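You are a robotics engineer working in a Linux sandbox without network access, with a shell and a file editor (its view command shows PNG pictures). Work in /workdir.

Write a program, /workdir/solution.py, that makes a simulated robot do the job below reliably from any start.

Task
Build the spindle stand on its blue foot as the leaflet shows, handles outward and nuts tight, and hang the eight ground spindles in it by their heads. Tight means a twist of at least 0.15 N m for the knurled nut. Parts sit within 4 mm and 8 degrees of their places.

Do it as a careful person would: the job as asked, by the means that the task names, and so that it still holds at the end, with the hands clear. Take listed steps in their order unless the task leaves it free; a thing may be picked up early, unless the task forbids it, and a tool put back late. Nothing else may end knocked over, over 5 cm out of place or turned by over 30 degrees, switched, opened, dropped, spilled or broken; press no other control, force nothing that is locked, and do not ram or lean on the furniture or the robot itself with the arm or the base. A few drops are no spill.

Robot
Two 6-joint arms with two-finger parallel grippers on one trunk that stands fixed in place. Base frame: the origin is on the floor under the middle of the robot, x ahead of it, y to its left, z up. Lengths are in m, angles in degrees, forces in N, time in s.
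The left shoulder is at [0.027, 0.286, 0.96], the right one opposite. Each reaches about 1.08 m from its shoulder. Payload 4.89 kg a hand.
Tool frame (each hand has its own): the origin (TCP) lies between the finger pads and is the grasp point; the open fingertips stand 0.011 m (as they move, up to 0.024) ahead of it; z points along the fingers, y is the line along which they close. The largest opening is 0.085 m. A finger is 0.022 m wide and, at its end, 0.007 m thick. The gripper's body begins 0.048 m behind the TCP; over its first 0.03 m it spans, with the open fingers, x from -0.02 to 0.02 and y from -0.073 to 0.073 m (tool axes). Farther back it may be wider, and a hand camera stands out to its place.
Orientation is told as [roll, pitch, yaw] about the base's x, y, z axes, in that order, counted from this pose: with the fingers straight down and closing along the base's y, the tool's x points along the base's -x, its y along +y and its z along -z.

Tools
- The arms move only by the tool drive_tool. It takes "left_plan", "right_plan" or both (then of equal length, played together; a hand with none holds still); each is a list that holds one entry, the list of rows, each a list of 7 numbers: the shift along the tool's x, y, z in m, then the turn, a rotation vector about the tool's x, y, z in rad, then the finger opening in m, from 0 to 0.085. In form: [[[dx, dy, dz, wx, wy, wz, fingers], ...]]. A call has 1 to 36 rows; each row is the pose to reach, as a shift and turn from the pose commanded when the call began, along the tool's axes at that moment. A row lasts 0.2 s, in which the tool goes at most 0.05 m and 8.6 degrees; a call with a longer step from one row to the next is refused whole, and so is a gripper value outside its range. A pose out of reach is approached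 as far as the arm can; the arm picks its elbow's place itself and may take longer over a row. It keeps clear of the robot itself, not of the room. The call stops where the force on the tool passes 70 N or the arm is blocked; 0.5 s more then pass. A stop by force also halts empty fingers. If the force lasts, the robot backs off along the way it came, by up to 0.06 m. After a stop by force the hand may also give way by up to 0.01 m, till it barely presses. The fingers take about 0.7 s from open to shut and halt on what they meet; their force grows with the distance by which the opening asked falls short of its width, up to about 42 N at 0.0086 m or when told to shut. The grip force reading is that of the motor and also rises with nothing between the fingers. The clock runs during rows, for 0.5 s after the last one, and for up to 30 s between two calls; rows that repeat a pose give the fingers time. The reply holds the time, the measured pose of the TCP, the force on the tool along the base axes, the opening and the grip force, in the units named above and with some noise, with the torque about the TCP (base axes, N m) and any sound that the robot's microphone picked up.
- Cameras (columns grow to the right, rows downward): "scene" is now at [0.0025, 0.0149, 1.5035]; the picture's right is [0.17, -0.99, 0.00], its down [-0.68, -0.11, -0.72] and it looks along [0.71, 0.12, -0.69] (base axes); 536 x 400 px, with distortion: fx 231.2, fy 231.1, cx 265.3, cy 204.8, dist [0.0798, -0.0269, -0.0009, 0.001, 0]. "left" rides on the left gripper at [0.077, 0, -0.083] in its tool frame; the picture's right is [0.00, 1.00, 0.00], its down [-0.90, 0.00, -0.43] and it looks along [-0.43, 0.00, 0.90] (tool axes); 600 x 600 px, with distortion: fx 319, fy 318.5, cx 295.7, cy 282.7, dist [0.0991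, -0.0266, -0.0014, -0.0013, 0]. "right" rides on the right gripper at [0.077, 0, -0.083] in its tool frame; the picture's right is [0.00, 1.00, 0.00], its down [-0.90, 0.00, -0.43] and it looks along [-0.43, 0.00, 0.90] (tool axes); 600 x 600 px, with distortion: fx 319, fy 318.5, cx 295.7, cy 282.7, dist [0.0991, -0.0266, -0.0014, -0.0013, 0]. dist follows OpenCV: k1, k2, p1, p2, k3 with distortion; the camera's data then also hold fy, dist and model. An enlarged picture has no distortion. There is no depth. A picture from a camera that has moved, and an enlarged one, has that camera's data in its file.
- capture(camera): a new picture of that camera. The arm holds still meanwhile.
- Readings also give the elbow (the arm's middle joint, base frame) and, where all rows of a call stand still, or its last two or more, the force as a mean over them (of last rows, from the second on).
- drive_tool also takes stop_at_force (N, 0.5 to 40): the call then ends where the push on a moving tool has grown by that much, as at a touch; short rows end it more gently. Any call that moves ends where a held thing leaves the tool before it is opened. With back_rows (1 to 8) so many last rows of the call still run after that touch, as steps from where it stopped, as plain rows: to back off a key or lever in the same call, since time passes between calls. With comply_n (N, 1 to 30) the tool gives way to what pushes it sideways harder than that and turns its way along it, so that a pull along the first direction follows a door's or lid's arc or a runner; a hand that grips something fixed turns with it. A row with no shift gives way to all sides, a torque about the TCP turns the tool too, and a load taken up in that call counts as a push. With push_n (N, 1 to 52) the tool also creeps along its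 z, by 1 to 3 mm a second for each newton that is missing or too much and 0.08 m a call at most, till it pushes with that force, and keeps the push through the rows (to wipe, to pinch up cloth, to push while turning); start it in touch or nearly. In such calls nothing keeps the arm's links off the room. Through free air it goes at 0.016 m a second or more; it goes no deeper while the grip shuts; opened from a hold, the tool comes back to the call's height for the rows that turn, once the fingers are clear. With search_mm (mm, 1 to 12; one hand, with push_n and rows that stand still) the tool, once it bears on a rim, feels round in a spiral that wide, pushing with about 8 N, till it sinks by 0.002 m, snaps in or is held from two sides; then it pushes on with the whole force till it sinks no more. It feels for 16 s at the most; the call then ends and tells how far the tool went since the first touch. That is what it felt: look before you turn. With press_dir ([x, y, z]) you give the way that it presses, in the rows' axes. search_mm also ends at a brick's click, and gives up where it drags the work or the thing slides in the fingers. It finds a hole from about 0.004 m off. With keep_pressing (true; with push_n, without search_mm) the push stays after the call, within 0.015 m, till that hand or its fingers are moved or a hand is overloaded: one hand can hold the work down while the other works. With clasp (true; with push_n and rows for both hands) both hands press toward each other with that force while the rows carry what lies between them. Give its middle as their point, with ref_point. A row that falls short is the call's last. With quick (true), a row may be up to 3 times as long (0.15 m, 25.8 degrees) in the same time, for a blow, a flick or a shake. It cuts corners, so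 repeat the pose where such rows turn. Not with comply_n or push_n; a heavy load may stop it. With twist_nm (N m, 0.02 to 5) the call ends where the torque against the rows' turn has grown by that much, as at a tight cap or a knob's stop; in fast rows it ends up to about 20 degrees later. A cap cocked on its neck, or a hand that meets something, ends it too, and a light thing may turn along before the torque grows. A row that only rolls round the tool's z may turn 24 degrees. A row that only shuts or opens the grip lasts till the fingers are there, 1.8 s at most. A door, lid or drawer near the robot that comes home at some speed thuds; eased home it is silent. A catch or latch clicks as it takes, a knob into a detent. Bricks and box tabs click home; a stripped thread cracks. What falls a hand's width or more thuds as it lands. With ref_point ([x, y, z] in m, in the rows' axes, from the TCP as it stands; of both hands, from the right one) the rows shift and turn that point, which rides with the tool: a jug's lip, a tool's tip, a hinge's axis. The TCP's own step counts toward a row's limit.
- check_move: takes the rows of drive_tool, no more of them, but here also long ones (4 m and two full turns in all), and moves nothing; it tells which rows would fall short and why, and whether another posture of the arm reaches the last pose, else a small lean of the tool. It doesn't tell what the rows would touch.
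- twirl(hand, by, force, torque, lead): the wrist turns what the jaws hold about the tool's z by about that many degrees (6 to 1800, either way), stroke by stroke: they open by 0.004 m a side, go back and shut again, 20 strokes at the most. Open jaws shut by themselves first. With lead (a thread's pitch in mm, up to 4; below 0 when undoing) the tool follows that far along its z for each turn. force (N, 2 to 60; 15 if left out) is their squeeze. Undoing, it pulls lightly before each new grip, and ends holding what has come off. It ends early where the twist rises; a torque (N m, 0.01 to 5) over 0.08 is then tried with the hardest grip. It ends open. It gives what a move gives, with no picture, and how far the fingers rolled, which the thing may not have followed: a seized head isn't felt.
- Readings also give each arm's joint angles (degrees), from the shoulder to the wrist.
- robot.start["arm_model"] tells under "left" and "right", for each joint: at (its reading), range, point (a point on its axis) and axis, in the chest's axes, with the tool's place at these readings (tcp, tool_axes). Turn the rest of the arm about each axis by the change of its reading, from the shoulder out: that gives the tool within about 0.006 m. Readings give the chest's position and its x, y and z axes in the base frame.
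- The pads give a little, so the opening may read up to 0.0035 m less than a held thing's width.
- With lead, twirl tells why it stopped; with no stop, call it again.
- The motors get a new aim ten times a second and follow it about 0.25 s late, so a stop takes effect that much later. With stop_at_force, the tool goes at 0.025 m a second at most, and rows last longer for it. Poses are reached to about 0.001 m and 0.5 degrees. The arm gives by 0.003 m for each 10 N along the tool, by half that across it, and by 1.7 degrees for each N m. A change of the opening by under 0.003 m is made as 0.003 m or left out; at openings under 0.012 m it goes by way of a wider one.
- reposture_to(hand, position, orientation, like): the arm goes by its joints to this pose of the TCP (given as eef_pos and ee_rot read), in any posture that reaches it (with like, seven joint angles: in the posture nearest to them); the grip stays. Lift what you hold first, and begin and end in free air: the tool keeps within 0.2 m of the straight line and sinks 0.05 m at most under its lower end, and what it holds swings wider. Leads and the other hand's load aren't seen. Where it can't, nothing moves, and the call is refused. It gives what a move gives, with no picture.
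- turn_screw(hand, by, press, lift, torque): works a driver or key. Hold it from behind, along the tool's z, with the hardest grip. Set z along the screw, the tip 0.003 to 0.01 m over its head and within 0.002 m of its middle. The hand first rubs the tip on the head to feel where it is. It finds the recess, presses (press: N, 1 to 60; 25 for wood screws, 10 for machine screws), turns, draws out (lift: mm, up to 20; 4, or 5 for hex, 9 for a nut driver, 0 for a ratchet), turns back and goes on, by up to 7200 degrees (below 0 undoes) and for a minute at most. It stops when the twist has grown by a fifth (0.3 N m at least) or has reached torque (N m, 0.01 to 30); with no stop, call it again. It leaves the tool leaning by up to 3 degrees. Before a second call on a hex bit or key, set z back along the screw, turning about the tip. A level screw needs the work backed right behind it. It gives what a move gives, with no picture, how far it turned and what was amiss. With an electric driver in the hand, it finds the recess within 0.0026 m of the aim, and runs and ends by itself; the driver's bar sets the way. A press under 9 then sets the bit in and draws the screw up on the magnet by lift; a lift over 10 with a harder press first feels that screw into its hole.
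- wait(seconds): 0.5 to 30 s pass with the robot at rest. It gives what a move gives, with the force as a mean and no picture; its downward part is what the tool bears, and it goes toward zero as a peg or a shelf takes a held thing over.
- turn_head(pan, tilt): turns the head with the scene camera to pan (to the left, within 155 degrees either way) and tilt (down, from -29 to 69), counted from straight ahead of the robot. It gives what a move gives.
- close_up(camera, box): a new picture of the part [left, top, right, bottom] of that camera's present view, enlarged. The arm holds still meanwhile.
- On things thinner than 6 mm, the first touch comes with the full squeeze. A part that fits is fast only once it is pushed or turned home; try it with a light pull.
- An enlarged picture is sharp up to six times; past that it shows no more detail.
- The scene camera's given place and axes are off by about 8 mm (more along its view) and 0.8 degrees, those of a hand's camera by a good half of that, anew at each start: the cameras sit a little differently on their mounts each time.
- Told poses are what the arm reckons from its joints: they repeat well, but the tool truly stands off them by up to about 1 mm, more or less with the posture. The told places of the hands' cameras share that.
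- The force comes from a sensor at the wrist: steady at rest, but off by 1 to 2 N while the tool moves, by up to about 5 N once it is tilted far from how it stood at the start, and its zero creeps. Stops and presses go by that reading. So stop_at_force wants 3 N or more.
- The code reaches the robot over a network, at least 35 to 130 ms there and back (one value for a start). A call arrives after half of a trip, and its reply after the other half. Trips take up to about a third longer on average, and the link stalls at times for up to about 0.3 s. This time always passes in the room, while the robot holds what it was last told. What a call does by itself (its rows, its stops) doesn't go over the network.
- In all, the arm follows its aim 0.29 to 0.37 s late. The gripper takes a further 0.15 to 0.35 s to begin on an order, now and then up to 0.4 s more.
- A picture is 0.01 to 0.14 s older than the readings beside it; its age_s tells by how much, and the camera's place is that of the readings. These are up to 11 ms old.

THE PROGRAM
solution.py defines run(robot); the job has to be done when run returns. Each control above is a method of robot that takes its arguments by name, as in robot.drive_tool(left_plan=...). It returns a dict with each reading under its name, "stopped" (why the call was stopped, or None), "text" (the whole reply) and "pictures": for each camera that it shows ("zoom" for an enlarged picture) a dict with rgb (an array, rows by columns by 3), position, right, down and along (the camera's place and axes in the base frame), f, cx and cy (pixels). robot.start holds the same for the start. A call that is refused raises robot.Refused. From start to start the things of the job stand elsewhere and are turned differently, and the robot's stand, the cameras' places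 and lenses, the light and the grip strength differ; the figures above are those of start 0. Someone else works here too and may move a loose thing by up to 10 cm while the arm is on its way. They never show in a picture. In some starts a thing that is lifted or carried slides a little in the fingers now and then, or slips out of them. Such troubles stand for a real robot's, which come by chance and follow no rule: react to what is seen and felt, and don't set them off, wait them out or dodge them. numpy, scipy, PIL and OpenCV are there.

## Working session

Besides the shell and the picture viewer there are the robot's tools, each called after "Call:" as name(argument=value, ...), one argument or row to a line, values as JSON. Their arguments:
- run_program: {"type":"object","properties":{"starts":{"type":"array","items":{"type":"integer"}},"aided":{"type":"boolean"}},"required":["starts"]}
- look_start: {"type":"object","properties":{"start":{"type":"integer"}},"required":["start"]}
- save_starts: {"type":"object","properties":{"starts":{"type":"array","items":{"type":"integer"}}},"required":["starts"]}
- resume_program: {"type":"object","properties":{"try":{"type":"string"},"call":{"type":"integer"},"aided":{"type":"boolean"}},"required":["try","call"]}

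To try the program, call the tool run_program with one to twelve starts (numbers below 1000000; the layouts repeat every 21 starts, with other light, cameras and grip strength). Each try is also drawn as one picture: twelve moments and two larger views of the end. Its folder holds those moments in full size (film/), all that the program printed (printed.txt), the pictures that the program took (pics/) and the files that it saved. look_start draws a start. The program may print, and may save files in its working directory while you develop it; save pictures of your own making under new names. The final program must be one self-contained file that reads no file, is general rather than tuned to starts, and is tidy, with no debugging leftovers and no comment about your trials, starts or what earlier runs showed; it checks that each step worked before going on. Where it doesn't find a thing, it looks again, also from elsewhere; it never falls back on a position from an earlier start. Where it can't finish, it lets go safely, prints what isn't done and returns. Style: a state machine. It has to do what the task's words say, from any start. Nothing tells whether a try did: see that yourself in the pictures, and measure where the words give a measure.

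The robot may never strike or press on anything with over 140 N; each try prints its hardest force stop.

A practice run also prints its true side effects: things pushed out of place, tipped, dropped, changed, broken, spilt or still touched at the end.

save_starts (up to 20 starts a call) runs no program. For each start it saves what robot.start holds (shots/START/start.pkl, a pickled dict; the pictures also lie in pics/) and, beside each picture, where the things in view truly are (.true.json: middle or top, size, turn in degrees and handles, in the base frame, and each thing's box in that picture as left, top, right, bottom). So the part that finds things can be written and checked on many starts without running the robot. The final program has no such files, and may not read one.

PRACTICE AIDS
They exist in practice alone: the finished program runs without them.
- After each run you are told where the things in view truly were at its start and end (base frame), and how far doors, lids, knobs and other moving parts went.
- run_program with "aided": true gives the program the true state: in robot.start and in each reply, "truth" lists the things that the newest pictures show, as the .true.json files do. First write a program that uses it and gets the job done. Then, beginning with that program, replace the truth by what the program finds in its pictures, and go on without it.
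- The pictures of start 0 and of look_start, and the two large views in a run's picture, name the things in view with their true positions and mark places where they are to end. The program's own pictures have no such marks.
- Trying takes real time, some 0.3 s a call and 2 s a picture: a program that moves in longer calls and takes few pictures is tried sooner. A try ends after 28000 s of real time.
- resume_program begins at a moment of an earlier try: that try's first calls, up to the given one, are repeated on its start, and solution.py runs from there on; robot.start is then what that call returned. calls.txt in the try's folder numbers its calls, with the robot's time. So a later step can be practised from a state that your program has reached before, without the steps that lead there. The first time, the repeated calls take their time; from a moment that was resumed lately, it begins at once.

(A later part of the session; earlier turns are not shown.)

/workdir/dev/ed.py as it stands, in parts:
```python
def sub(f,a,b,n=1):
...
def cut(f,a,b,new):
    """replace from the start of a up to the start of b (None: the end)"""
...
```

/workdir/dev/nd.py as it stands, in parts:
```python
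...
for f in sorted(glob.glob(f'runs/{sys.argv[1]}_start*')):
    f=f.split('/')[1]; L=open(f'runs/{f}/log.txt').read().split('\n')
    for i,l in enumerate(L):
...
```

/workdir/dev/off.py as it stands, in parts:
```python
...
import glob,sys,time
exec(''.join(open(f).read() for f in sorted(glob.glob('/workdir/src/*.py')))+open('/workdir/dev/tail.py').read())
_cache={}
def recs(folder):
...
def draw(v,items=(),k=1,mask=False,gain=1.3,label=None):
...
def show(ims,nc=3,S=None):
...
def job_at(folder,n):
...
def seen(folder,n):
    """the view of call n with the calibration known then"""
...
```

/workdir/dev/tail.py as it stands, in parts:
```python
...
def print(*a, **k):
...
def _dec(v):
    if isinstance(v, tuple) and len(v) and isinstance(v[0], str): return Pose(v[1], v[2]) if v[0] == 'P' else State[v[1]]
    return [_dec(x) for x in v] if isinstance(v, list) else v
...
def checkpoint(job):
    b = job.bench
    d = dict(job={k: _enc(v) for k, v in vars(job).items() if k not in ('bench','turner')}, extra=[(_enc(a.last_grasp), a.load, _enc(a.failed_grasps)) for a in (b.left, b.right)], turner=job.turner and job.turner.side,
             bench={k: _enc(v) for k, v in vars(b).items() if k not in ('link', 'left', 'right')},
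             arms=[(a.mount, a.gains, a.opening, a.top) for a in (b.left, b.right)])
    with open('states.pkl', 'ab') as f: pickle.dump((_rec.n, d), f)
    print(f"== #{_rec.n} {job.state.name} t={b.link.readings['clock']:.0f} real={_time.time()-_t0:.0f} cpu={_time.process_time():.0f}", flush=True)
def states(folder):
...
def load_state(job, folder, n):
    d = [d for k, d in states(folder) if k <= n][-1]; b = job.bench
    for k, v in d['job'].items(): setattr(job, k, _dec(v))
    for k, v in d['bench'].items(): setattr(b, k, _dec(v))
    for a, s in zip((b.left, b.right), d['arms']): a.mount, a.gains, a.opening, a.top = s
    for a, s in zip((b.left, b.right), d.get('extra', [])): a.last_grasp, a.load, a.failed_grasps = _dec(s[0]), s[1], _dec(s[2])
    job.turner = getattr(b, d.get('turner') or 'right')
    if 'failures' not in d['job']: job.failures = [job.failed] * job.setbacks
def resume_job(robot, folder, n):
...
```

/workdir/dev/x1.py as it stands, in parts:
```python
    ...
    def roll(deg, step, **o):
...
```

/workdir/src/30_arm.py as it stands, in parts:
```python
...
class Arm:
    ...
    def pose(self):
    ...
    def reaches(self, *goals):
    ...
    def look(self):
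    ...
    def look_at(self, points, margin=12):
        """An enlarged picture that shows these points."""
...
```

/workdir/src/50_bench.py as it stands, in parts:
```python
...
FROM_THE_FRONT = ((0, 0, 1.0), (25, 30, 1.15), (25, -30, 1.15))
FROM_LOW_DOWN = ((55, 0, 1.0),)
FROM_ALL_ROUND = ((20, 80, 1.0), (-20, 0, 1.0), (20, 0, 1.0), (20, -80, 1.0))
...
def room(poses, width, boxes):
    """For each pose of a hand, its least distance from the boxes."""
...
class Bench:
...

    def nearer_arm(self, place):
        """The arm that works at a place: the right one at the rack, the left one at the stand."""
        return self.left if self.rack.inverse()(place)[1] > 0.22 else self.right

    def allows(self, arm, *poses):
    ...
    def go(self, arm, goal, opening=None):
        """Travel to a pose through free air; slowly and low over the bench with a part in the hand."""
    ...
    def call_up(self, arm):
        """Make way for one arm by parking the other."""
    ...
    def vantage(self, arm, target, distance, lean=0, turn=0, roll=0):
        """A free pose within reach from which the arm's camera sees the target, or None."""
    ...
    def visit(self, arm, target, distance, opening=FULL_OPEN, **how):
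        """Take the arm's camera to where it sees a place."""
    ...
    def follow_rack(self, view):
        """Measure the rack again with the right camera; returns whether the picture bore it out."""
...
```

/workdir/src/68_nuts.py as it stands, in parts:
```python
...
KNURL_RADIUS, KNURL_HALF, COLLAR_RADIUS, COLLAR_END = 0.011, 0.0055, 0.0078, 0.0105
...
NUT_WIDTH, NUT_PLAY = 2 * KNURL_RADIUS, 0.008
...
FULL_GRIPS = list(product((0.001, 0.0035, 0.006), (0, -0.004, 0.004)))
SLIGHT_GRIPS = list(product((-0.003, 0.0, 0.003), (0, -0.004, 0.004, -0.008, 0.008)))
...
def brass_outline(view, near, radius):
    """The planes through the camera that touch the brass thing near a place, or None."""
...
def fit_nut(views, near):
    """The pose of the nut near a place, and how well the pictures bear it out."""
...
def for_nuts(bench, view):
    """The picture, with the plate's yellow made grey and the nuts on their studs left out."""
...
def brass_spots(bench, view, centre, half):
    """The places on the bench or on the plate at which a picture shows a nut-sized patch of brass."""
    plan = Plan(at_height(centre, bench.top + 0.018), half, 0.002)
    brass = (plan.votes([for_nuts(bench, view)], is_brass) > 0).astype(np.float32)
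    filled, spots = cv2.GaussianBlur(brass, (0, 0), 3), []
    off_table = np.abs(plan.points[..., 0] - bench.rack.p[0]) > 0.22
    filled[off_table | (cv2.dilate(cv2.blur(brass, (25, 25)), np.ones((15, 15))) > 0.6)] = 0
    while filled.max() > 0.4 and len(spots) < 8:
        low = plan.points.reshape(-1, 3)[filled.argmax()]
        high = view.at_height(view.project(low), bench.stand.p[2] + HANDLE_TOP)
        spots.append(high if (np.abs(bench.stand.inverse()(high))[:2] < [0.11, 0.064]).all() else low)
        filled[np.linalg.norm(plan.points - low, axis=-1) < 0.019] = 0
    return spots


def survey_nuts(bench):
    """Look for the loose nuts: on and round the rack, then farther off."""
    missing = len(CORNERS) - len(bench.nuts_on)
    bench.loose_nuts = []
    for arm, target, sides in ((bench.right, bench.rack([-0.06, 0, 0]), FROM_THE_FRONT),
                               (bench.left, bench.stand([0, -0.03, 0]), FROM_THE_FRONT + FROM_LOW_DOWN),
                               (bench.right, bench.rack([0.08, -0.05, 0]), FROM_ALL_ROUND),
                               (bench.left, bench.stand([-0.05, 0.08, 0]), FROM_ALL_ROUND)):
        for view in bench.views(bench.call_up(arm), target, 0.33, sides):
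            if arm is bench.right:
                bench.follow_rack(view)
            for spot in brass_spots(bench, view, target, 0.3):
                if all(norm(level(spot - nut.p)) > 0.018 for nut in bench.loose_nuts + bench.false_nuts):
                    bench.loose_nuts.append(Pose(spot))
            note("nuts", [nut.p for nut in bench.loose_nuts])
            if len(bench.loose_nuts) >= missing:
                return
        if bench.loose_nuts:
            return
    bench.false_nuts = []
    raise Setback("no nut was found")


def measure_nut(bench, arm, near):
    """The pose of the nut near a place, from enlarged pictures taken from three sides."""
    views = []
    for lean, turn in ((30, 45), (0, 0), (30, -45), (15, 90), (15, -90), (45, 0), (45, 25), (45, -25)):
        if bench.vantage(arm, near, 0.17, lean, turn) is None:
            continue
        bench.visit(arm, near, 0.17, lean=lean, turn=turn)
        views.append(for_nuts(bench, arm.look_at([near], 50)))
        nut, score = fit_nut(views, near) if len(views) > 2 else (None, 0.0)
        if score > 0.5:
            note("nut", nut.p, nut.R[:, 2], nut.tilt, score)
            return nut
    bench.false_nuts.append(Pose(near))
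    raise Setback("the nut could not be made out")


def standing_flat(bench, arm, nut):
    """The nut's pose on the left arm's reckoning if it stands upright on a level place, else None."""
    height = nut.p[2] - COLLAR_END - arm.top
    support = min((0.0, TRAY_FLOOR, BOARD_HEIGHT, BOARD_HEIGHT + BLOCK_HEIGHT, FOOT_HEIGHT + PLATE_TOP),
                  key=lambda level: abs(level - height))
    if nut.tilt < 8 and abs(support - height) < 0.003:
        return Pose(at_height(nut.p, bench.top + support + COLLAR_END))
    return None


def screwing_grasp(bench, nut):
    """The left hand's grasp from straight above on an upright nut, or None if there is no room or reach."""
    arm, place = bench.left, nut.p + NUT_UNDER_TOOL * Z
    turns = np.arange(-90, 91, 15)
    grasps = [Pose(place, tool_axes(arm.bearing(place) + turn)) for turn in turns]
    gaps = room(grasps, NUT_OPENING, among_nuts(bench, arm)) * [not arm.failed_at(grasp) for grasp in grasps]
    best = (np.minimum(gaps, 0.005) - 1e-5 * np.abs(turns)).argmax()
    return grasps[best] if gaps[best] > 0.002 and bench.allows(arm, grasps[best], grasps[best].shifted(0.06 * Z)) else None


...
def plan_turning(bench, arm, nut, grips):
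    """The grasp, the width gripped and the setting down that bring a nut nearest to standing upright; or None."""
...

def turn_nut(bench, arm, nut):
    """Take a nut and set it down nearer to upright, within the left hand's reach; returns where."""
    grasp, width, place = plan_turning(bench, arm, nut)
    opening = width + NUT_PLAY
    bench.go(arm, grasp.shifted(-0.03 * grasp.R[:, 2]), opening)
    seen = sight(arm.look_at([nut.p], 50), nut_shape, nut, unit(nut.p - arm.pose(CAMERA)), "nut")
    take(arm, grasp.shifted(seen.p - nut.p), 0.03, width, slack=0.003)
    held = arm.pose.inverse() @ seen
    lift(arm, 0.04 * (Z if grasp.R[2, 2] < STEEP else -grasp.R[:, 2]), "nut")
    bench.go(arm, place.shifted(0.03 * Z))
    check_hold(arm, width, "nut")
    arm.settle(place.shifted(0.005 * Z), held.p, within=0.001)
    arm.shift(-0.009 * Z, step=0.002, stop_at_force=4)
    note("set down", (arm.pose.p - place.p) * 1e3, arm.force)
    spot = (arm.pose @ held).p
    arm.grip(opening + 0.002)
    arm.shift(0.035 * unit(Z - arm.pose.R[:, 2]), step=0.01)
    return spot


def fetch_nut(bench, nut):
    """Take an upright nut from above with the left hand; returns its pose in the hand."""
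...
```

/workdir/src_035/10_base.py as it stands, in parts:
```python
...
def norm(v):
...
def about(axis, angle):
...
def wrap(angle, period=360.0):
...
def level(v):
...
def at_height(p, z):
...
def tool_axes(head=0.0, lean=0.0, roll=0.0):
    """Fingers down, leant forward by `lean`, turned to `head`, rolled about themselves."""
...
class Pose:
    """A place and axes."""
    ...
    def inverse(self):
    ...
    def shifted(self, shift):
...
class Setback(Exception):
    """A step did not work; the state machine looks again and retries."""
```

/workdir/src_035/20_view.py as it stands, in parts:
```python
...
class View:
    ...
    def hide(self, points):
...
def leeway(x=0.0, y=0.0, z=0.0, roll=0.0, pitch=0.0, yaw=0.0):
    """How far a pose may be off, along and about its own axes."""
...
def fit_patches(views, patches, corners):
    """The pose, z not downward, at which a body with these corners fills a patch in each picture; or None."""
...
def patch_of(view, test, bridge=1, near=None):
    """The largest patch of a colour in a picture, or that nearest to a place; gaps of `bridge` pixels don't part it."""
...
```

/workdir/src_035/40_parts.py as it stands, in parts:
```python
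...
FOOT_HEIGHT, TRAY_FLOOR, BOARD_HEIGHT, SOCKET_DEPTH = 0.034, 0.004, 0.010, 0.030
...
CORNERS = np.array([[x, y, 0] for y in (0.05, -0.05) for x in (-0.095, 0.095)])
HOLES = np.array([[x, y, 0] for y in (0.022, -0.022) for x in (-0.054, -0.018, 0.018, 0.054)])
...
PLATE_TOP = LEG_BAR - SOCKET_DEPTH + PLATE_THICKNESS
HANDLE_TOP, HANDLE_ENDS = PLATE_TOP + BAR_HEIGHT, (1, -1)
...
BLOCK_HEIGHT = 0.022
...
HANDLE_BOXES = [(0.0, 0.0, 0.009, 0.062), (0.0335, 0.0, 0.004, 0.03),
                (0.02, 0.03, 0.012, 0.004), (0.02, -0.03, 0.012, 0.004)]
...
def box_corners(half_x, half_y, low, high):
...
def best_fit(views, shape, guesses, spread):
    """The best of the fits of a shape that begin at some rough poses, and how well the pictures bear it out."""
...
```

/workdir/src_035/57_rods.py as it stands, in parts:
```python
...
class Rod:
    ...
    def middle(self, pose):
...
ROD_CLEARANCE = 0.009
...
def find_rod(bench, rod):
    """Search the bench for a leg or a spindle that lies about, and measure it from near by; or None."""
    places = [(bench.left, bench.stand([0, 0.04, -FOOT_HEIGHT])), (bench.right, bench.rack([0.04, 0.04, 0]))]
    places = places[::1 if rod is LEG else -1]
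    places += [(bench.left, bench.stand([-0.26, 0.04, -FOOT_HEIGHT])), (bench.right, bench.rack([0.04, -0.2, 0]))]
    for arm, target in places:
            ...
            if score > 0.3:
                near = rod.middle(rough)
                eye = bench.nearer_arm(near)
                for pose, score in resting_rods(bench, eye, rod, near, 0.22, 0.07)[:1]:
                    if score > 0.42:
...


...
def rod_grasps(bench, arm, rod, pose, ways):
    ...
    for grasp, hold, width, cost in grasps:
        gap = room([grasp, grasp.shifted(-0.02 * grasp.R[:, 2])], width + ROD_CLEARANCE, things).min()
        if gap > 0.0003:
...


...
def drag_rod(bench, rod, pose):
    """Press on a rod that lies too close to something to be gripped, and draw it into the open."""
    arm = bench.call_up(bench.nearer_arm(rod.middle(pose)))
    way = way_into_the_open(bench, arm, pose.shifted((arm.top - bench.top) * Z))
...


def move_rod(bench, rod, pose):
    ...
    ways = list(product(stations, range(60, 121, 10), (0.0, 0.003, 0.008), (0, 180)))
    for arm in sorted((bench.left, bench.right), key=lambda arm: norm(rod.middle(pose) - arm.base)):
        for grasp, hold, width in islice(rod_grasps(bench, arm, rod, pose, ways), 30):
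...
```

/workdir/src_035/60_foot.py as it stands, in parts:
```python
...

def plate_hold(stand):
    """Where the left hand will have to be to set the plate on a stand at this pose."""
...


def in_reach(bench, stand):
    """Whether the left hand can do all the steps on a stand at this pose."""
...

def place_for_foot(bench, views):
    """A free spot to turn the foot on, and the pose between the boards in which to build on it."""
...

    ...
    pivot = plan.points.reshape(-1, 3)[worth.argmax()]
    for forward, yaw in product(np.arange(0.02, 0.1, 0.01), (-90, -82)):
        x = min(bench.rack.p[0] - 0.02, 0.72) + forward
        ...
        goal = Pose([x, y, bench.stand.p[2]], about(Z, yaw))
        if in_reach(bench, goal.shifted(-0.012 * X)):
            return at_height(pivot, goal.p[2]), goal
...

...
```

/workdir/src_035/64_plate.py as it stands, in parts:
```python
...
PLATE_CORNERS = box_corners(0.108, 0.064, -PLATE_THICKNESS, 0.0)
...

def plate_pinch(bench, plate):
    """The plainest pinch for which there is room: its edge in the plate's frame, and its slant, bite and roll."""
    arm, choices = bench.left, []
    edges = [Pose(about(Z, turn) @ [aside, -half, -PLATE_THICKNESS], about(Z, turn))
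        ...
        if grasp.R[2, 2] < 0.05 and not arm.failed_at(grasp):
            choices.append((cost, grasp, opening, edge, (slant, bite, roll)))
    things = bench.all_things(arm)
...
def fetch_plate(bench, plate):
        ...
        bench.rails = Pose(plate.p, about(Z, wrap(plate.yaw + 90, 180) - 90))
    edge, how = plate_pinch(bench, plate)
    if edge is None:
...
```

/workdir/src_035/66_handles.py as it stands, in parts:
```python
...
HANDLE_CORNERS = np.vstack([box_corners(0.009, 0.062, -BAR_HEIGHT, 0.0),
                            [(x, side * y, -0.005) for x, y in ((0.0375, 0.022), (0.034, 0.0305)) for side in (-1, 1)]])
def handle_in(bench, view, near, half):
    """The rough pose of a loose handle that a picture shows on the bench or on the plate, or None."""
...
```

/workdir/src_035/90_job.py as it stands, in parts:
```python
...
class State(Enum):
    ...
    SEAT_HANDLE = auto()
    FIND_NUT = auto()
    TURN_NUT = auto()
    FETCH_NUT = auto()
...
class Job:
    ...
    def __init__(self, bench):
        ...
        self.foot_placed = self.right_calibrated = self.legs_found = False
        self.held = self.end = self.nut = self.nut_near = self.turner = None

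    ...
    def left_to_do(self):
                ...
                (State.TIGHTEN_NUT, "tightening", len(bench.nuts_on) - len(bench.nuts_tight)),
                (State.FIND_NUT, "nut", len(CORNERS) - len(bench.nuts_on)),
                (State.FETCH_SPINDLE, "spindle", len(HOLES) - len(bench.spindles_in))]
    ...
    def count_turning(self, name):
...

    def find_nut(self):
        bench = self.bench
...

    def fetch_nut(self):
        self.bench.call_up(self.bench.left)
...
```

```bash
cd /workdir && cat > /tmp/e.py <<'EOF'
exec(open('dev/ed.py').read())
cut('68_nuts.py','def survey_nuts(','def standing_flat(','''def survey_nuts(bench):
    """Look for the loose nuts: on and round the rack and the stand, then farther off."""
    missing = len(CORNERS) - len(bench.nuts_on)
    bench.loose_nuts = []
    searches = ((bench.right, bench.rack([-0.06, 0, 0]), FROM_THE_FRONT),
                (bench.left, bench.stand([0, -0.03, 0]), FROM_THE_FRONT + FROM_LOW_DOWN),
                (bench.right, bench.rack([0.08, -0.05, 0]), FROM_ALL_ROUND),
                (bench.left, bench.stand([-0.05, 0.08, 0]), FROM_ALL_ROUND))
    for count, (arm, target, sides) in enumerate(searches):
        for view in bench.views(bench.call_up(arm), target, 0.33, sides):
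            if arm is bench.right:
                bench.follow_rack(view)
            for spot in brass_spots(bench, view, target, 0.3):
                if all(norm(level(spot - nut.p)) > 0.018 for nut in bench.loose_nuts + bench.false_nuts):
                    bench.loose_nuts.append(Pose(spot))
            note("nuts", [nut.p for nut in bench.loose_nuts])
            if len(bench.loose_nuts) >= missing:
                return
        if bench.loose_nuts and count > 0:
            return
    bench.false_nuts = []
    raise Setback("no nut was found")


def measure_nut(bench, arm, near):
    """The pose of the nut near a place, from enlarged pictures taken from several sides; or None."""
    views, nut, score = [], None, 0.0
    for lean, turn in ((30, 45), (0, 0), (30, -45), (15, 90), (15, -90), (45, 0), (45, 25), (45, -25)):
        if bench.vantage(arm, near, 0.17, lean, turn) is None:
            continue
        bench.visit(bench.call_up(arm), near, 0.17, lean=lean, turn=turn)
        views.append(for_nuts(bench, arm.look_at([near], 50)))
        nut, score = fit_nut(views, near)
        if len(views) > 2 and (score > 0.5 or all(brass_outline(view, near, 0.024) is None for view in views)):
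            break
    note("nut", *((nut.p, nut.R[:, 2], nut.tilt, score) if nut else ("none",)))
    return nut.shifted((bench.top - arm.top) * Z) if score > 0.35 else None


''')
cut('68_nuts.py','def standing_flat(','def screwing_grasp(','''def standing_flat(bench, nut):
    """The nut's pose made true if it stands upright on a level place, else None."""
    height = nut.p[2] - COLLAR_END - bench.top
    support = min((0.0, TRAY_FLOOR, BOARD_HEIGHT, BOARD_HEIGHT + BLOCK_HEIGHT, FOOT_HEIGHT + PLATE_TOP),
                  key=lambda level: abs(level - height))
    if nut.tilt < 8 and abs(support - height) < 0.003:
        return Pose(at_height(nut.p, bench.top + support + COLLAR_END))
    return None


''')
sub('src/68_nuts.py','''def turn_nut(bench, arm, nut):
    """Take a nut and set it down nearer to upright, within the left hand's reach; returns where."""
    grasp, width, place = plan_turning(bench, arm, nut)
    opening = width + NUT_PLAY
    bench.go(arm, grasp.shifted(-0.03 * grasp.R[:, 2]), opening)
''','''def turn_nut(bench, lying):
    """Take a nut and set it down nearer to upright, within the left hand's reach; returns where."""
    for grips, arm in product((FULL_GRIPS, SLIGHT_GRIPS), bench.arms_for(lying.p)):
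        nut = lying.shifted((arm.top - bench.top) * Z)
        plan = plan_turning(bench, arm, nut, grips)
        if plan is not None:
            break
    else:
        raise Setback("there is no way to take hold of the nut")
    grasp, width, place = plan
    opening = width + NUT_PLAY
    bench.go(bench.call_up(arm), grasp.shifted(-0.03 * grasp.R[:, 2]), opening)
''')
sub('src/68_nuts.py','''    off_table = np.abs(plan.points[..., 0] - bench.rack.p[0]) > 0.22''','''    off_table = np.abs(plan.points[..., 0] - bench.rack.p[0] - 0.02) > 0.2''')
sub('src/50_bench.py','''    def nearer_arm(self, place):
        """The arm that works at a place: the right one at the rack, the left one at the stand."""
        return self.left if self.rack.inverse()(place)[1] > 0.22 else self.right
''','''    def arms_for(self, place):
        """Both arms, first the one that works at a place: the right one at the rack, the left one at the stand."""
        return (self.left, self.right) if self.rack.inverse()(place)[1] > 0.22 else (self.right, self.left)
''')
sub('src/57_rods.py','bench.nearer_arm(near)','bench.arms_for(near)[0]')
sub('src/57_rods.py','bench.nearer_arm(rod.middle(pose))','bench.arms_for(rod.middle(pose))[0]')
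sub('src/57_rods.py','''    for arm in sorted((bench.left, bench.right), key=lambda arm: norm(rod.middle(pose) - arm.base)):''','''    for arm in bench.arms_for(rod.middle(pose)):''')
sub('src/57_rods.py','''room([grasp, grasp.shifted(-0.02 * grasp.R[:, 2])], width + ROD_CLEARANCE''','''room([grasp.shifted(-back * grasp.R[:, 2]) for back in (0, 0.017, 0.035)], width + ROD_CLEARANCE''')
cut('90_job.py','    def find_nut(self):','    def fetch_nut(self):','''    def find_nuts(self):
        survey_nuts(self.bench)
        self.bench.loose_nuts.sort(key=lambda nut: nut.p[1])
        return State.MEASURE_NUT

    def measure_nut(self):
        """Measure the next nut, and turn it first unless it can be taken as it stands; other brass is passed over."""
        bench = self.bench
        if not bench.loose_nuts:
            raise Setback("no nut could be made out")
        near = bench.loose_nuts.pop().p
        self.nut = next(filter(None, (measure_nut(bench, arm, near) for arm in bench.arms_for(near))), None)
        if self.nut is None:
            bench.false_nuts.append(Pose(near))
            return State.MEASURE_NUT
        upright = standing_flat(bench, self.nut)
        if upright is None or screwing_grasp(bench, upright) is None:
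            return State.TURN_NUT
        self.nut = upright
        return State.FETCH_NUT

    def turn_nut(self):
        self.count_turning("nut")
        self.bench.loose_nuts.append(Pose(turn_nut(self.bench, self.nut)))
        return State.MEASURE_NUT

''')
sub('src/90_job.py','    FIND_NUT = auto()\n','    FIND_NUTS = auto()\n    MEASURE_NUT = auto()\n')
sub('src/90_job.py','(State.FIND_NUT, "nut"','(State.FIND_NUTS, "nut"')
sub('src/90_job.py','self.held = self.end = self.nut = self.nut_near = self.turner = None','self.held = self.end = self.nut = None')
sub('dev/tail.py'.replace('dev/','/workdir/dev/'),"turner=job.turner and job.turner.side,","")
sub('/workdir/dev/tail.py',"    job.turner = getattr(b, d.get('turner') or 'right')\n","")
sub('/workdir/dev/tail.py',"State[v[1]]","State[{'FIND_NUT':'FIND_NUTS'}.get(v[1],v[1])]")
EOF
python3 /tmp/e.py; grep -n "nearer_arm\|FIND_NUT\b" src/*.py dev/*.py | head; sed -n 1,121p src/10_base.py | grep -n "class Pose" -A50 | head -70
cat > /tmp/a.py <<'EOF'
exec(open('dev/off.py').read())
note=lambda *a:None
old=plate_hold
for f in sorted(glob.glob('runs/03[05]_start*')):
    f=f.split('/')[1]
    k=[k for k,d in states(f) if d['job']['state'][1]=='FETCH_PLATE'][0]; b=job_at(f,k).bench
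    out=[]
    for dy,dyaw,dx in ((0,0,0),(0.01,0,0),(0,-3,0),(0,0,-0.01),(0,0,-0.02),(0,0,-0.03),(0,0,-0.04),(0,0,-0.05)):
        s=Pose(b.stand.p+[dx,dy,0],about(Z,b.stand.yaw+dyaw))
        out.append(''.join('+' if b.left.reaches(*[Pose(s([0,-0.07,PLATE_TOP+h]),tool_axes(s.yaw+90,90,r)) for h in (0,0.035)]) else '-' for r in (90,-90)))
    _b.print(f[-3:],np.round(b.stand.p[:2],3),round(b.stand.yaw,1),'rack',np.round(b.rack.p[:2],3),*out)
EOF
python3 /tmp/a.py
```

```text
dev/g2.py:2:first=[k for k,d in sts if d['job']['state'][1]=='FIND_NUT'][0]
dev/ncov.py:25:    near=b.nearer_arm(p)
dev/nd.py:17:                if l2.startswith('FIND_NUT'): out+='(notmade) '
dev/tail.py:80:    if isinstance(v, tuple) and len(v) and isinstance(v[0], str): return Pose(v[1], v[2]) if v[0] == 'P' else State[{'FIND_NUT':'FIND_NUTS'}.get(v[1],v[1])]
81:class Pose:
82-    """A place and axes."""
83-
84-    def __init__(self, p, R=None):
85-        self.p = np.array(p, float)
86-        self.R = np.eye(3) if R is None else np.array(R, float)
87-
88-    def __call__(self, points):
89-        return np.asarray(points, float) @ self.R.T + self.p
90-
91-    def __matmul__(self, other):
92-        return Pose(self(other.p), self.R @ other.R)
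93-
94-    def inverse(self):
95-        return Pose(-self.R.T @ self.p, self.R.T)
96-
97-    def shifted(self, shift):
98-        return Pose(self.p + shift, self.R)
99-
100-    def turned(self, vector, centre=None):
101-        centre = self.p if centre is None else centre
102-        turn = rotation(vector)
103-        return Pose(centre + turn @ (self.p - centre), turn @ self.R)
104-
105-    @property
106-    def yaw(self):
107-        return heading(self.R[:, 0])
108-
109-    @property
110-    def tilt(self):
111-        return angle_between(self.R[:, 2], Z)
112-
113-
114-def turn_between(a, b):
115-    """The angle by which two poses differ."""
116-    return np.degrees(np.arccos(np.clip(((a.R * b.R).sum() - 1) / 2, -1, 1)))
117-
118-
119-class Setback(Exception):
120-    """A step did not work; the state machine looks again and retries."""
121-
100 [0.742 0.179] -89.6 rack [ 0.779 -0.129] ++ ++ ++ ++ ++ ++ ++ ++
101 [0.664 0.126] -90.1 rack [ 0.678 -0.188] ++ ++ ++ ++ ++ ++ -- --
102 [0.742 0.134] -89.9 rack [ 0.766 -0.166] ++ ++ ++ ++ ++ ++ ++ ++
103 [0.738 0.192] -89.6 rack [ 0.791 -0.139] ++ ++ ++ ++ ++ ++ ++ --
104 [0.723 0.14 ] -90.2 rack [ 0.725 -0.178] ++ ++ ++ ++ ++ ++ ++ ++
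105 [0.744 0.125] -89.3 rack [ 0.771 -0.184] ++ ++ ++ ++ ++ ++ ++ ++
106 [0.723 0.123] -86.9 rack [ 0.713 -0.182] ++ ++ ++ ++ ++ ++ ++ ++
107 [0.741 0.162] -90.2 rack [ 0.791 -0.148] ++ ++ ++ ++ ++ ++ ++ ++
108 [0.71  0.168] -89.3 rack [ 0.713 -0.132] ++ ++ ++ ++ ++ ++ -+ --
109 [0.745 0.19 ] -89.9 rack [ 0.764 -0.135] ++ ++ ++ ++ ++ ++ ++ ++
110 [0.742 0.219] -90.5 rack [ 0.766 -0.079] ++ ++ ++ ++ ++ ++ -- --
111 [0.7   0.187] -89.9 rack [ 0.709 -0.085] ++ ++ ++ ++ -- -- -- --
112 [0.744 0.177] -89.5 rack [ 0.771 -0.119] ++ ++ ++ ++ ++ ++ ++ ++
113 [0.743 0.24 ] -90.4 rack [ 0.766 -0.077] ++ ++ ++ ++ ++ -- -- --
114 [0.739 0.14 ] -90.2 rack [ 0.74  -0.166] ++ ++ ++ ++ ++ ++ ++ ++
115 [0.654 0.138] -89.7 rack [ 0.656 -0.182] ++ ++ -- ++ -- -- -- --
116 [0.738 0.275] -89.4 rack [ 0.762 -0.029] ++ -- -- -- -- -- -- --
117 [0.655 0.134] -94.5 rack [ 0.668 -0.181] -- -- -- -- -- -- -- --
118 [0.74  0.257] -90.2 rack [ 0.765 -0.082] ++ ++ ++ ++ -- -- -- --
119 [0.698 0.249] -81.9 rack [ 0.697 -0.066] -- -- -- -- -- -- -- --
120 [0.717 0.264] -82.3 rack [ 0.723 -0.044] ++ ++ -- -- -- -- -- --
121 [0.742 0.179] -89.9 rack [ 0.779 -0.13 ] ++ ++ ++ ++ ++ ++ ++ ++
122 [0.676 0.119] -90.1 rack [ 0.681 -0.19 ] ++ ++ ++ ++ ++ ++ ++ ++
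123 [0.74  0.125] -90.0 rack [ 0.766 -0.169] ++ ++ ++ ++ ++ ++ ++ ++
```

```bash
cd /workdir && sed -i 's/b.nearer_arm(p)/b.arms_for(p)[0]/' dev/ncov.py && cat > /tmp/e.py <<'EOF'
exec(open('dev/ed.py').read())
cut('60_foot.py','def plate_hold(','def place_for_foot(','''def in_reach(bench, goal):
    """Whether the left hand can do all the steps on a stand that ends a little off this pose."""
    stand = Pose(goal.p + [-0.012, 0.012, 0], about(Z, goal.yaw - 5))
    above = [Pose(stand(place), tool_axes(stand.yaw + 90)) for place in [*(CORNERS + 0.2 * Z), *(HOLES + 0.29 * Z)]]
    with_plate = [Pose(stand([0, -0.07, PLATE_TOP + up]), tool_axes(stand.yaw + 90, 90, 90)) for up in (0, 0.04)]
    return bench.left.reaches(*with_plate, *above)


''')
sub('src/60_foot.py','in_reach(bench, goal.shifted(-0.012 * X))','in_reach(bench, goal)')
EOF
python3 /tmp/e.py; cat > /tmp/a.py <<'EOF'
exec(open('dev/off.py').read())
note=lambda *a:None
for f in sorted(glob.glob('runs/03[05]_start*')):
    f=f.split('/')[1]
    k=[k for k,d in states(f) if d['job']['state'][1]=='PLACE_FOOT'][0]; b=job_at(f,k).bench
    n=[kk for kk,name,kw,r in recs(f) if name=='capture' and kk>k][1]
    b.stand=Pose(b.stand.p,about(Z,wrap(b.stand.yaw+90,180)-90))
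    k2=[k for k,d in states(f) if d['job']['state'][1]=='FETCH_PLATE'][0]; b2=job_at(f,k2).bench
    try:
        pv,g=place_for_foot(b,[seen(f,n)]); _b.print(f[-3:],np.round(g.p[:2],3),round(g.yaw),'was',np.round(b2.stand.p[:2],3),round(b2.stand.yaw),'rack',np.round(b.rack.p[:2],3),'rel',np.round(b.rack.inverse()(g.p)[:2],3))
    except Setback as e: _b.print(f,e)
EOF
python3 /tmp/a.py
```

```text
100 [0.74  0.179] -90 was [0.742 0.179] -90 rack [ 0.779 -0.132] rel [-0.071  0.305]
101 [0.664 0.117] -82 was [0.664 0.126] -90 rack [ 0.664 -0.191] rel [0.011 0.308]
102 [0.74  0.132] -90 was [0.742 0.134] -90 rack [ 0.764 -0.16 ] rel [-0.014  0.292]
103 [0.74  0.187] -90 was [0.738 0.192] -90 rack [ 0.8   -0.141] rel [-0.06   0.328]
104 [0.724 0.14 ] -90 was [0.723 0.14 ] -90 rack [ 0.724 -0.184] rel [0.011 0.324]
105 [0.74  0.124] -90 was [0.744 0.125] -89 rack [ 0.77  -0.188] rel [-0.03   0.312]
106 [0.719 0.122] -90 was [0.723 0.123] -87 rack [ 0.719 -0.182] rel [0.    0.304]
107 [0.74  0.161] -90 was [0.741 0.162] -90 rack [ 0.79  -0.142] rel [-0.06   0.302]
108 [0.716 0.17 ] -90 was [0.71  0.168] -89 rack [ 0.716 -0.13 ] rel [0.  0.3]
109 [0.74 0.19] -90 was [0.745 0.19 ] -90 rack [ 0.762 -0.137] rel [-0.078  0.319]
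110 [0.74  0.222] -82 was [0.742 0.219] -90 rack [ 0.768 -0.078] rel [-0.028  0.3  ]
111 [0.697 0.188] -82 was [0.7   0.187] -90 rack [ 0.697 -0.084] rel [-0.009  0.272]
112 [0.74  0.174] -90 was [0.744 0.177] -90 rack [ 0.768 -0.125] rel [0.004 0.3  ]
113 [0.74  0.238] -82 was [0.743 0.24 ] -90 rack [ 0.765 -0.074] rel [-0.025  0.312]
114 [0.738 0.138] -90 was [0.739 0.14 ] -90 rack [ 0.738 -0.168] rel [0.042 0.302]
115 [0.653 0.136] -82 was [0.654 0.138] -90 rack [ 0.653 -0.184] rel [-0.011  0.32 ]
116 [0.75  0.273] -82 was [0.738 0.275] -89 rack [ 0.761 -0.035] rel [-0.011  0.308]
117 [0.661 0.132] -82 was [0.655 0.134] -95 rack [ 0.661 -0.176] rel [0.053 0.303]
118 [0.74  0.258] -82 was [0.74  0.257] -90 rack [ 0.771 -0.082] rel [-0.031  0.34 ]
119 [0.738 0.243] -82 was [0.698 0.249] -82 rack [ 0.698 -0.071] rel [0.007 0.317]
120 [0.749 0.266] -82 was [0.717 0.264] -82 rack [ 0.719 -0.046] rel [0.019 0.313]
121 [0.74  0.178] -90 was [0.742 0.179] -90 rack [ 0.774 -0.129] rel [-0.066  0.301]
122 [0.674 0.115] -90 was [0.676 0.119] -90 rack [ 0.674 -0.188] rel [0.011 0.304]
123 [0.74  0.125] -90 was [0.74  0.125] -90 rack [ 0.767 -0.17 ] rel [-0.006  0.296]
```

```bash
cd /workdir && cat > /tmp/e.py <<'EOF'
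exec(open('dev/ed.py').read())
sub('src/60_foot.py','''    for forward, yaw in product(np.arange(0.02, 0.1, 0.01), (-90, -82)):''','''    for forward, yaw in sorted(product(np.arange(0.02, 0.1, 0.01), (-90, -82)), key=lambda way: way[0] + 0.003 * way[1]):''')
EOF
python3 /tmp/e.py; python3 /tmp/a.py
```

```text
100 [0.74  0.179] -90 was [0.742 0.179] -90 rack [ 0.779 -0.132] rel [-0.071  0.305]
101 [0.684 0.117] -90 was [0.664 0.126] -90 rack [ 0.664 -0.191] rel [0.031 0.307]
102 [0.74  0.132] -90 was [0.742 0.134] -90 rack [ 0.764 -0.16 ] rel [-0.014  0.292]
103 [0.74  0.187] -90 was [0.738 0.192] -90 rack [ 0.8   -0.141] rel [-0.06   0.328]
104 [0.724 0.14 ] -90 was [0.723 0.14 ] -90 rack [ 0.724 -0.184] rel [0.011 0.324]
105 [0.74  0.124] -90 was [0.744 0.125] -89 rack [ 0.77  -0.188] rel [-0.03   0.312]
106 [0.719 0.122] -90 was [0.723 0.123] -87 rack [ 0.719 -0.182] rel [0.    0.304]
107 [0.74  0.161] -90 was [0.741 0.162] -90 rack [ 0.79  -0.142] rel [-0.06   0.302]
108 [0.716 0.17 ] -90 was [0.71  0.168] -89 rack [ 0.716 -0.13 ] rel [0.  0.3]
109 [0.74 0.19] -90 was [0.745 0.19 ] -90 rack [ 0.762 -0.137] rel [-0.078  0.319]
110 [0.75  0.222] -90 was [0.742 0.219] -90 rack [ 0.768 -0.078] rel [-0.018  0.3  ]
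111 [0.697 0.188] -82 was [0.7   0.187] -90 rack [ 0.697 -0.084] rel [-0.009  0.272]
112 [0.74  0.174] -90 was [0.744 0.177] -90 rack [ 0.768 -0.125] rel [0.004 0.3  ]
113 [0.75  0.238] -90 was [0.743 0.24 ] -90 rack [ 0.765 -0.074] rel [-0.015  0.312]
114 [0.738 0.138] -90 was [0.739 0.14 ] -90 rack [ 0.738 -0.168] rel [0.042 0.302]
115 [0.653 0.136] -82 was [0.654 0.138] -90 rack [ 0.653 -0.184] rel [-0.011  0.32 ]
116 [0.77  0.273] -90 was [0.738 0.275] -89 rack [ 0.761 -0.035] rel [0.009 0.308]
117 [0.661 0.132] -82 was [0.655 0.134] -95 rack [ 0.661 -0.176] rel [0.053 0.303]
118 [0.76  0.254] -90 was [0.74  0.257] -90 rack [ 0.771 -0.082] rel [-0.011  0.336]
119 [0.758 0.243] -90 was [0.698 0.249] -82 rack [ 0.698 -0.071] rel [0.027 0.319]
120 [0.769 0.266] -90 was [0.717 0.264] -82 rack [ 0.719 -0.046] rel [0.039 0.313]
121 [0.74  0.178] -90 was [0.742 0.179] -90 rack [ 0.774 -0.129] rel [-0.066  0.301]
122 [0.674 0.115] -90 was [0.676 0.119] -90 rack [ 0.674 -0.188] rel [0.011 0.304]
123 [0.74  0.125] -90 was [0.74  0.125] -90 rack [ 0.767 -0.17 ] rel [-0.006  0.296]
```

```bash
cd /workdir && ls shots | head -30; cat > /tmp/a.py <<'EOF'
exec(open('dev/off.py').read())
import json
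ims=[]
for f in sorted(glob.glob('runs/035_start*')):
    f=f.split('/')[1]
    k=[k for k,d in states(f) if d['job']['state'][1]=='FETCH_PLATE'][0]
    n=[kk for kk,name,kw,r in recs(f) if name=='capture' and kk>k][0]
    ims.append(draw(seen(f,n),label=f))
show(ims,4,390)
EOF
python3 /tmp/a.py; grep -h "pinch\|^#[0-9]* met" runs/030_start*/log.txt | cut -c1-150
```

```text
0
1
10
11
12
13
14
15
16
17
18
19
2
3
4
5
6
7
8
9
#195 pinch [ 0.     0.064 -0.006] 45 0.018 90 [ 0.6929  0.1356 -0.7082]
#182 pinch [ 0.     0.064 -0.006] 45 0.018 90 [ 0.6962 -0.1052 -0.7101]
#196 pinch [ 0.    -0.064 -0.006] 45 0.018 90 [ 0.7025  0.0548 -0.7096]
#189 pinch [ 0.    -0.064 -0.006] 45 0.018 90 [ 0.7046  0.0473 -0.708 ]
#186 pinch [ 0.     0.064 -0.006] 45 0.018 90 [ 0.7008  0.0775 -0.7091]
#190 pinch [ 0.     0.064 -0.006] 45 0.018 90 [ 0.7011  0.0785 -0.7087]
#204 pinch [-0.03  -0.064 -0.006] 45 0.018 90 [ 0.7018  0.0474 -0.7108]
#272 pinch [ 0.03   0.064 -0.006] 55 0.018 90 [ 0.5668  0.0507 -0.8223]
#276 met [-1.7227 -0.5025  2.2131] 0.0431 [ 0.7 -0.3 -0.7]
#310 pinch [-0.068 -0.064 -0.006] 45 0.018 90 [ 0.7004  0.0605 -0.7112]
#628 met [-0.6743 -0.0587 -8.9052] [-0.3  1.5  0. ]
#630 met [-0.8743  0.0413 -9.2052] [0.9 2.5 0.2]
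#632 met [-0.5743  0.3413 -9.2052] [-0.2  1.8  0.3]
#171 pinch [ 0.     0.064 -0.006] 45 0.018 90 [ 0.7065 -0.0044 -0.7077]
#207 pinch [ 0.     0.064 -0.006] 45 0.018 90 [ 0.7043 -0.0239 -0.7095]
#202 pinch [ 0.     0.064 -0.006] 45 0.018 90 [ 0.7046  0.0137 -0.7095]
#198 pinch [ 0.    -0.064 -0.006] 45 0.018 90 [ 0.7033 -0.0551 -0.7088]
#213 pinch [ 0.    -0.064 -0.006] 45 0.018 90 [ 0.7062  0.0232 -0.7077]
```

View /workdir/pics/m.png

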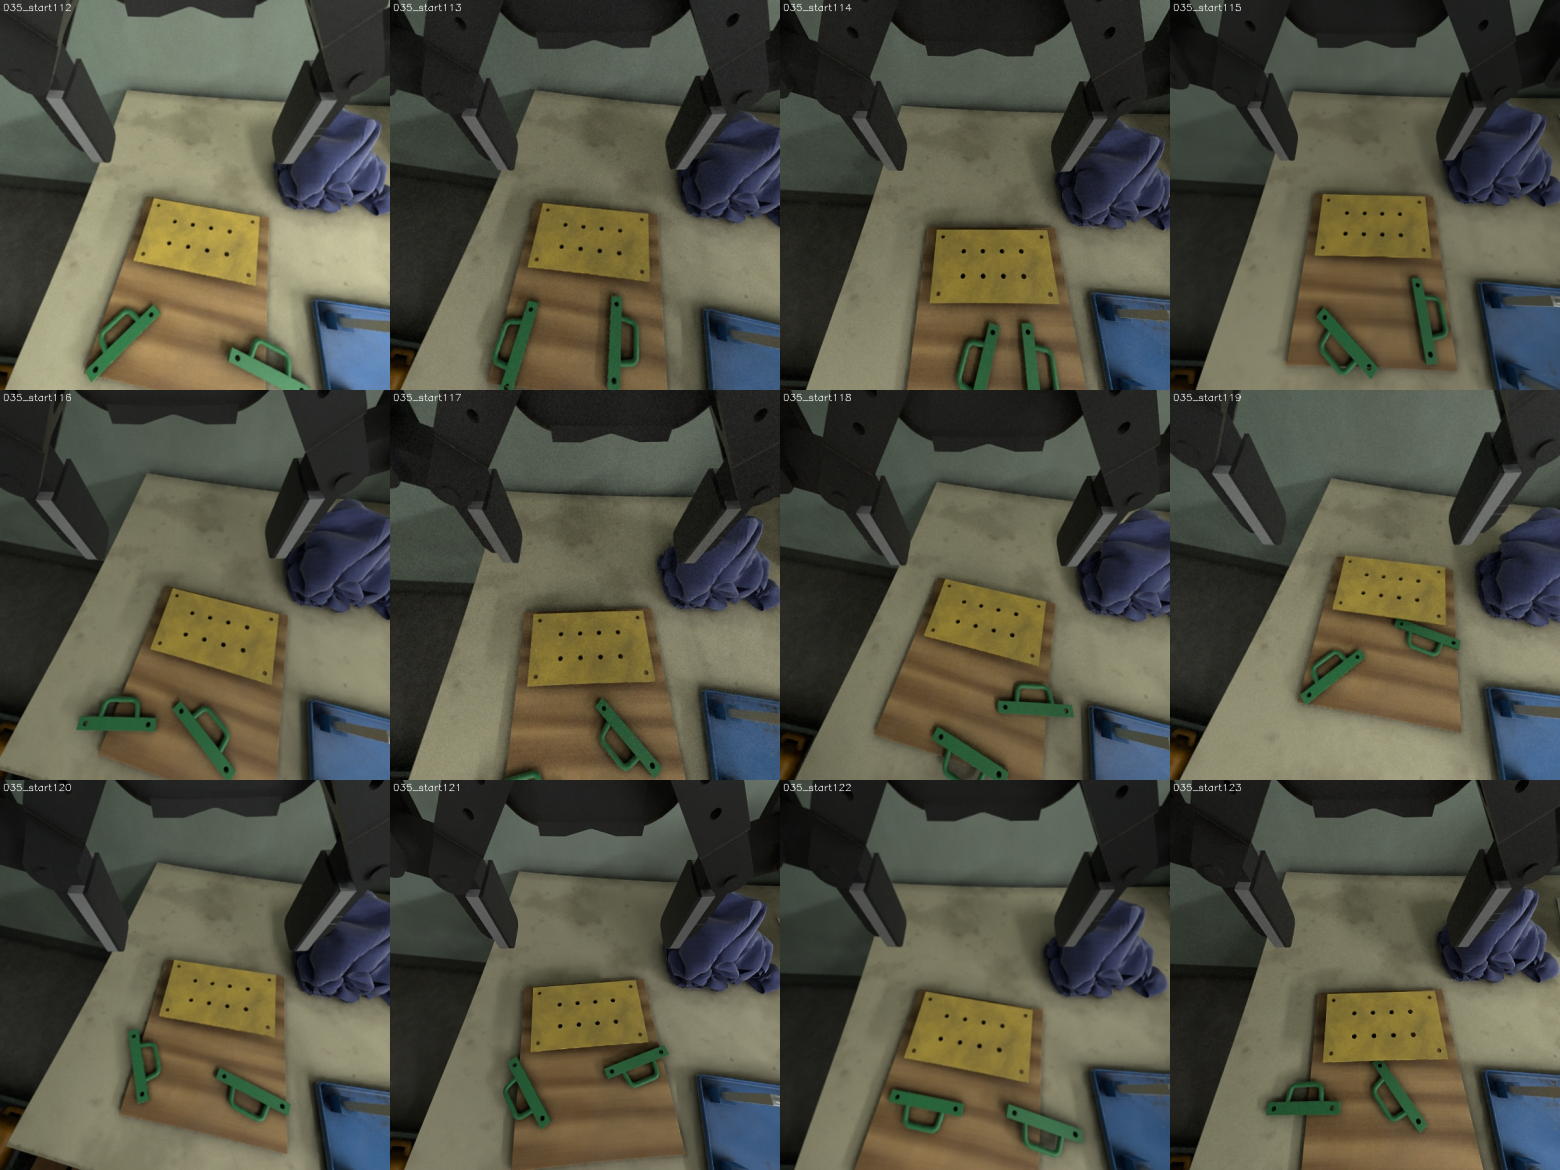

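```bash
cd /workdir && cat > /tmp/e.py <<'EOF'
exec(open('dev/ed.py').read())
sub('src/64_plate.py','''def plate_pinch(bench, plate):
    """The plainest pinch for which there is room: its edge in the plate's frame, and its slant, bite and roll."""
''','''def loose_handles(bench, view, near):
    """Boxes round the handles that a picture shows near a place."""
    boxes = []
    for _ in HANDLE_ENDS:
        handle = handle_in(bench, view, near, 0.25)
        if handle is not None:
            view.hide(handle(1.1 * HANDLE_CORNERS))
            boxes += [(handle @ Pose([x, y, -0.005]), (a + 0.004, b + 0.004, 0.006)) for x, y, a, b in HANDLE_BOXES]
    return boxes


def plate_pinch(bench, plate, handles):
    """The plainest pinch for which there is room: its edge in the plate's frame, and its slant, bite and roll."""
''')
sub('src/64_plate.py','''            choices.append((cost, grasp, opening, edge, (slant, bite, roll)))''','''            on_handle = room([grasp], opening, handles)[0] == 0
            choices.append((cost + 3 * on_handle, grasp, opening, edge, (slant, bite, roll)))''')
sub('src/64_plate.py','edge, how = plate_pinch(bench, plate)','edge, how = plate_pinch(bench, plate, loose_handles(bench, arm.look(), plate.p))')
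EOF
python3 /tmp/e.py; cat > /tmp/a.py <<'EOF'
exec(open('dev/off.py').read())
import re
_note=note
ims=[]
for f in sorted(glob.glob('runs/03[05]_start*')):
    f=f.split('/')[1]
    k=[k for k,d in states(f) if d['job']['state'][1]=='FETCH_PLATE'][0]; b=job_at(f,k).bench
    L=open(f'runs/{f}/log.txt').read().split('\n')
    i=[j for j,l in enumerate(L) if ' pinch ' in l][0]; n=int(L[i].split()[0][1:])
    ns=[kk for kk,name,kw,r in recs(f) if name=='capture' and k<kk<=n][-3:]
    vs=[seen(f,x) for x in ns]
    note=lambda *a:None
    g=fit_patches(vs,[patch_of(v,is_yellow,25) for v in vs],PLATE_CORNERS)
    plate,share=best_fit(vs,plate_shape,[g],leeway(0.002,0.002,0.003,1.5,1,1))
    b.rails=Pose(plate.p,about(Z,wrap(plate.yaw+90,180)-90))
    b.stand=Pose([0.75,b.stand.p[1],b.stand.p[2]],about(Z,-90))
    t=time.time(); H=loose_handles(b,vs[-1],plate.p); e,how=plate_pinch(b,plate,H)
    _b.print(f,len(H)//4,e.p,how,round(time.time()-t,1),'was',L[i][:60])
    if f[-3:] in ('119','123','114','106','121','117'): ims.append(draw(seen(f,ns[-1]),[np.vstack([x(box_corners(h[0],h[1],0.005,0.005)) for x,h in H]),(plate@e).p[None]],label=f))
show(ims,3,500)
EOF
python3 /tmp/a.py
```

```text
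030_start100 2 [ 0.     0.064 -0.006] (45, 0.018, 90) 1.0 was #195 pinch [ 0.     0.064 -0.006] 45 0.018 90 [ 0.6929  0.13Traceback (most recent call last):
  File "/tmp/a.py", line 18, in <module>
    _b.print(f,len(H)//4,e.p,how,round(time.time()-t,1),'was',L[i][:60])
                         ^^^
AttributeError: 'NoneType' object has no attribute 'p'
```

```bash
cd /workdir && sed -i 's/_b.print(f,len(H)\/\/4,e.p,how/_b.print(f,len(H)\/\/4,share,e and e.p,how/; s/(plate@e).p\[None\]/(plate@(e or Pose(0*X))).p[None]/; s/b.stand=Pose(\[0.75,/b.stand=Pose([b.stand.p[0]+0.03*(b.stand.p[1]>0.24),/' /tmp/a.py && python3 /tmp/a.py
```

```text
030_start100 2 0.8200757575757576 [ 0.     0.064 -0.006] (45, 0.018, 90) 1.0 was #195 pinch [ 0.     0.064 -0.006] 45 0.018 90 [ 0.6929  0.13
030_start101 1 0.6496212121212122 [ 0.     0.064 -0.006] (45, 0.018, 90) 0.9 was #182 pinch [ 0.     0.064 -0.006] 45 0.018 90 [ 0.6962 -0.10
030_start102 2 0.6950757575757576 [ 0.03  -0.064 -0.006] (45, 0.018, 90) 1.0 was #196 pinch [ 0.    -0.064 -0.006] 45 0.018 90 [ 0.7025  0.05
030_start103 2 0.6212121212121212 [ 0.    -0.064 -0.006] (45, 0.018, 90) 1.0 was #189 pinch [ 0.    -0.064 -0.006] 45 0.018 90 [ 0.7046  0.04
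030_start104 1 0.7178030303030303 [ 0.     0.064 -0.006] (45, 0.018, 90) 0.9 was #186 pinch [ 0.     0.064 -0.006] 45 0.018 90 [ 0.7008  0.07
030_start105 2 0.6875 [ 0.     0.064 -0.006] (45, 0.018, 90) 1.0 was #190 pinch [ 0.     0.064 -0.006] 45 0.018 90 [ 0.7011  0.07
030_start106 2 0.5625 [-0.03  -0.064 -0.006] (45, 0.018, 90) 1.0 was #204 pinch [-0.03  -0.064 -0.006] 45 0.018 90 [ 0.7018  0.04
030_start107 2 0.8465909090909091 [ 0.     0.064 -0.006] (45, 0.018, 90) 1.0 was #171 pinch [ 0.     0.064 -0.006] 45 0.018 90 [ 0.7065 -0.00
030_start108 1 0.7840909090909091 [ 0.     0.064 -0.006] (45, 0.018, 90) 0.9 was #207 pinch [ 0.     0.064 -0.006] 45 0.018 90 [ 0.7043 -0.02
030_start109 2 0.7803030303030303 [ 0.     0.064 -0.006] (45, 0.018, 90) 1.0 was #202 pinch [ 0.     0.064 -0.006] 45 0.018 90 [ 0.7046  0.01
030_start110 1 0.8579545454545454 [ 0.    -0.064 -0.006] (45, 0.018, 90) 0.9 was #198 pinch [ 0.    -0.064 -0.006] 45 0.018 90 [ 0.7033 -0.05
030_start111 1 0.8295454545454546 [ 0.    -0.064 -0.006] (45, 0.018, 90) 0.9 was #213 pinch [ 0.    -0.064 -0.006] 45 0.018 90 [ 0.7062  0.02
035_start112 1 0.5662878787878788 [ 0.    -0.064 -0.006] (45, 0.018, 90) 0.9 was #209 pinch [ 0.    -0.064 -0.006] 45 0.018 90 [ 0.7023 -0.05
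035_start113 2 0.7140151515151515 [ 0.    -0.064 -0.006] (45, 0.018, 90) 1.0 was #201 pinch [ 0.    -0.064 -0.006] 45 0.018 90 [ 0.7039  0.04
035_start114 2 0.875 [ 0.    -0.064 -0.006] (45, 0.018, 90) 1.0 was #176 pinch [ 0.    -0.064 -0.006] 45 0.018 90 [ 0.7049  0.04
035_start115 1 0.7954545454545454 [ 0.    -0.064 -0.006] (45, 0.018, 90) 0.9 was #188 pinch [ 0.    -0.064 -0.006] 45 0.018 90 [ 0.7055  0.02
035_start116 2 0.7121212121212122 [ 0.     0.064 -0.006] (45, 0.018, 90) 1.0 was #269 pinch [-0.03   0.064 -0.006] 45 0.018 90 [ 0.705  -0.02
035_start117 2 0.7803030303030303 [ 0.    -0.064 -0.006] (45, 0.018, 90) 1.1 was #181 pinch [ 0.03  -0.064 -0.006] 45 0.018 90 [ 0.705   0.05
035_start118 0 0.7196969696969697 [ 0.     0.064 -0.006] (45, 0.018, 90) 0.9 was #195 pinch [ 0.     0.064 -0.006] 45 0.018 90 [ 0.7031 -0.02
035_start119 2 0.7708333333333334 [-0.03   0.064 -0.006] (45, 0.018, 90) 7.7 was #207 pinch [-0.03   0.064 -0.006] 45 0.018 90 [ 0.6997  0.06
035_start120 1 0.7159090909090909 [ 0.     0.064 -0.006] (45, 0.018, 90) 1.0 was #187 pinch [ 0.     0.064 -0.006] 45 0.018 90 [ 0.7027  0.04
035_start121 2 0.8181818181818182 [ 0.    -0.064 -0.006] (45, 0.018, 90) 1.0 was #188 pinch [ 0.    -0.064 -0.006] 45 0.018 90 [ 0.693   0.13
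035_start122 1 0.5814393939393939 [ 0.     0.064 -0.006] (45, 0.018, 90) 1.0 was #193 pinch [ 0.     0.064 -0.006] 45 0.018 90 [ 0.6974 -0.10
035_start123 2 0.8143939393939394 [ 0.03  -0.064 -0.006] (45, 0.018, 90) 1.1 was #191 pinch [ 0.    -0.064 -0.006] 45 0.018 90 [ 0.7026  0.05
```

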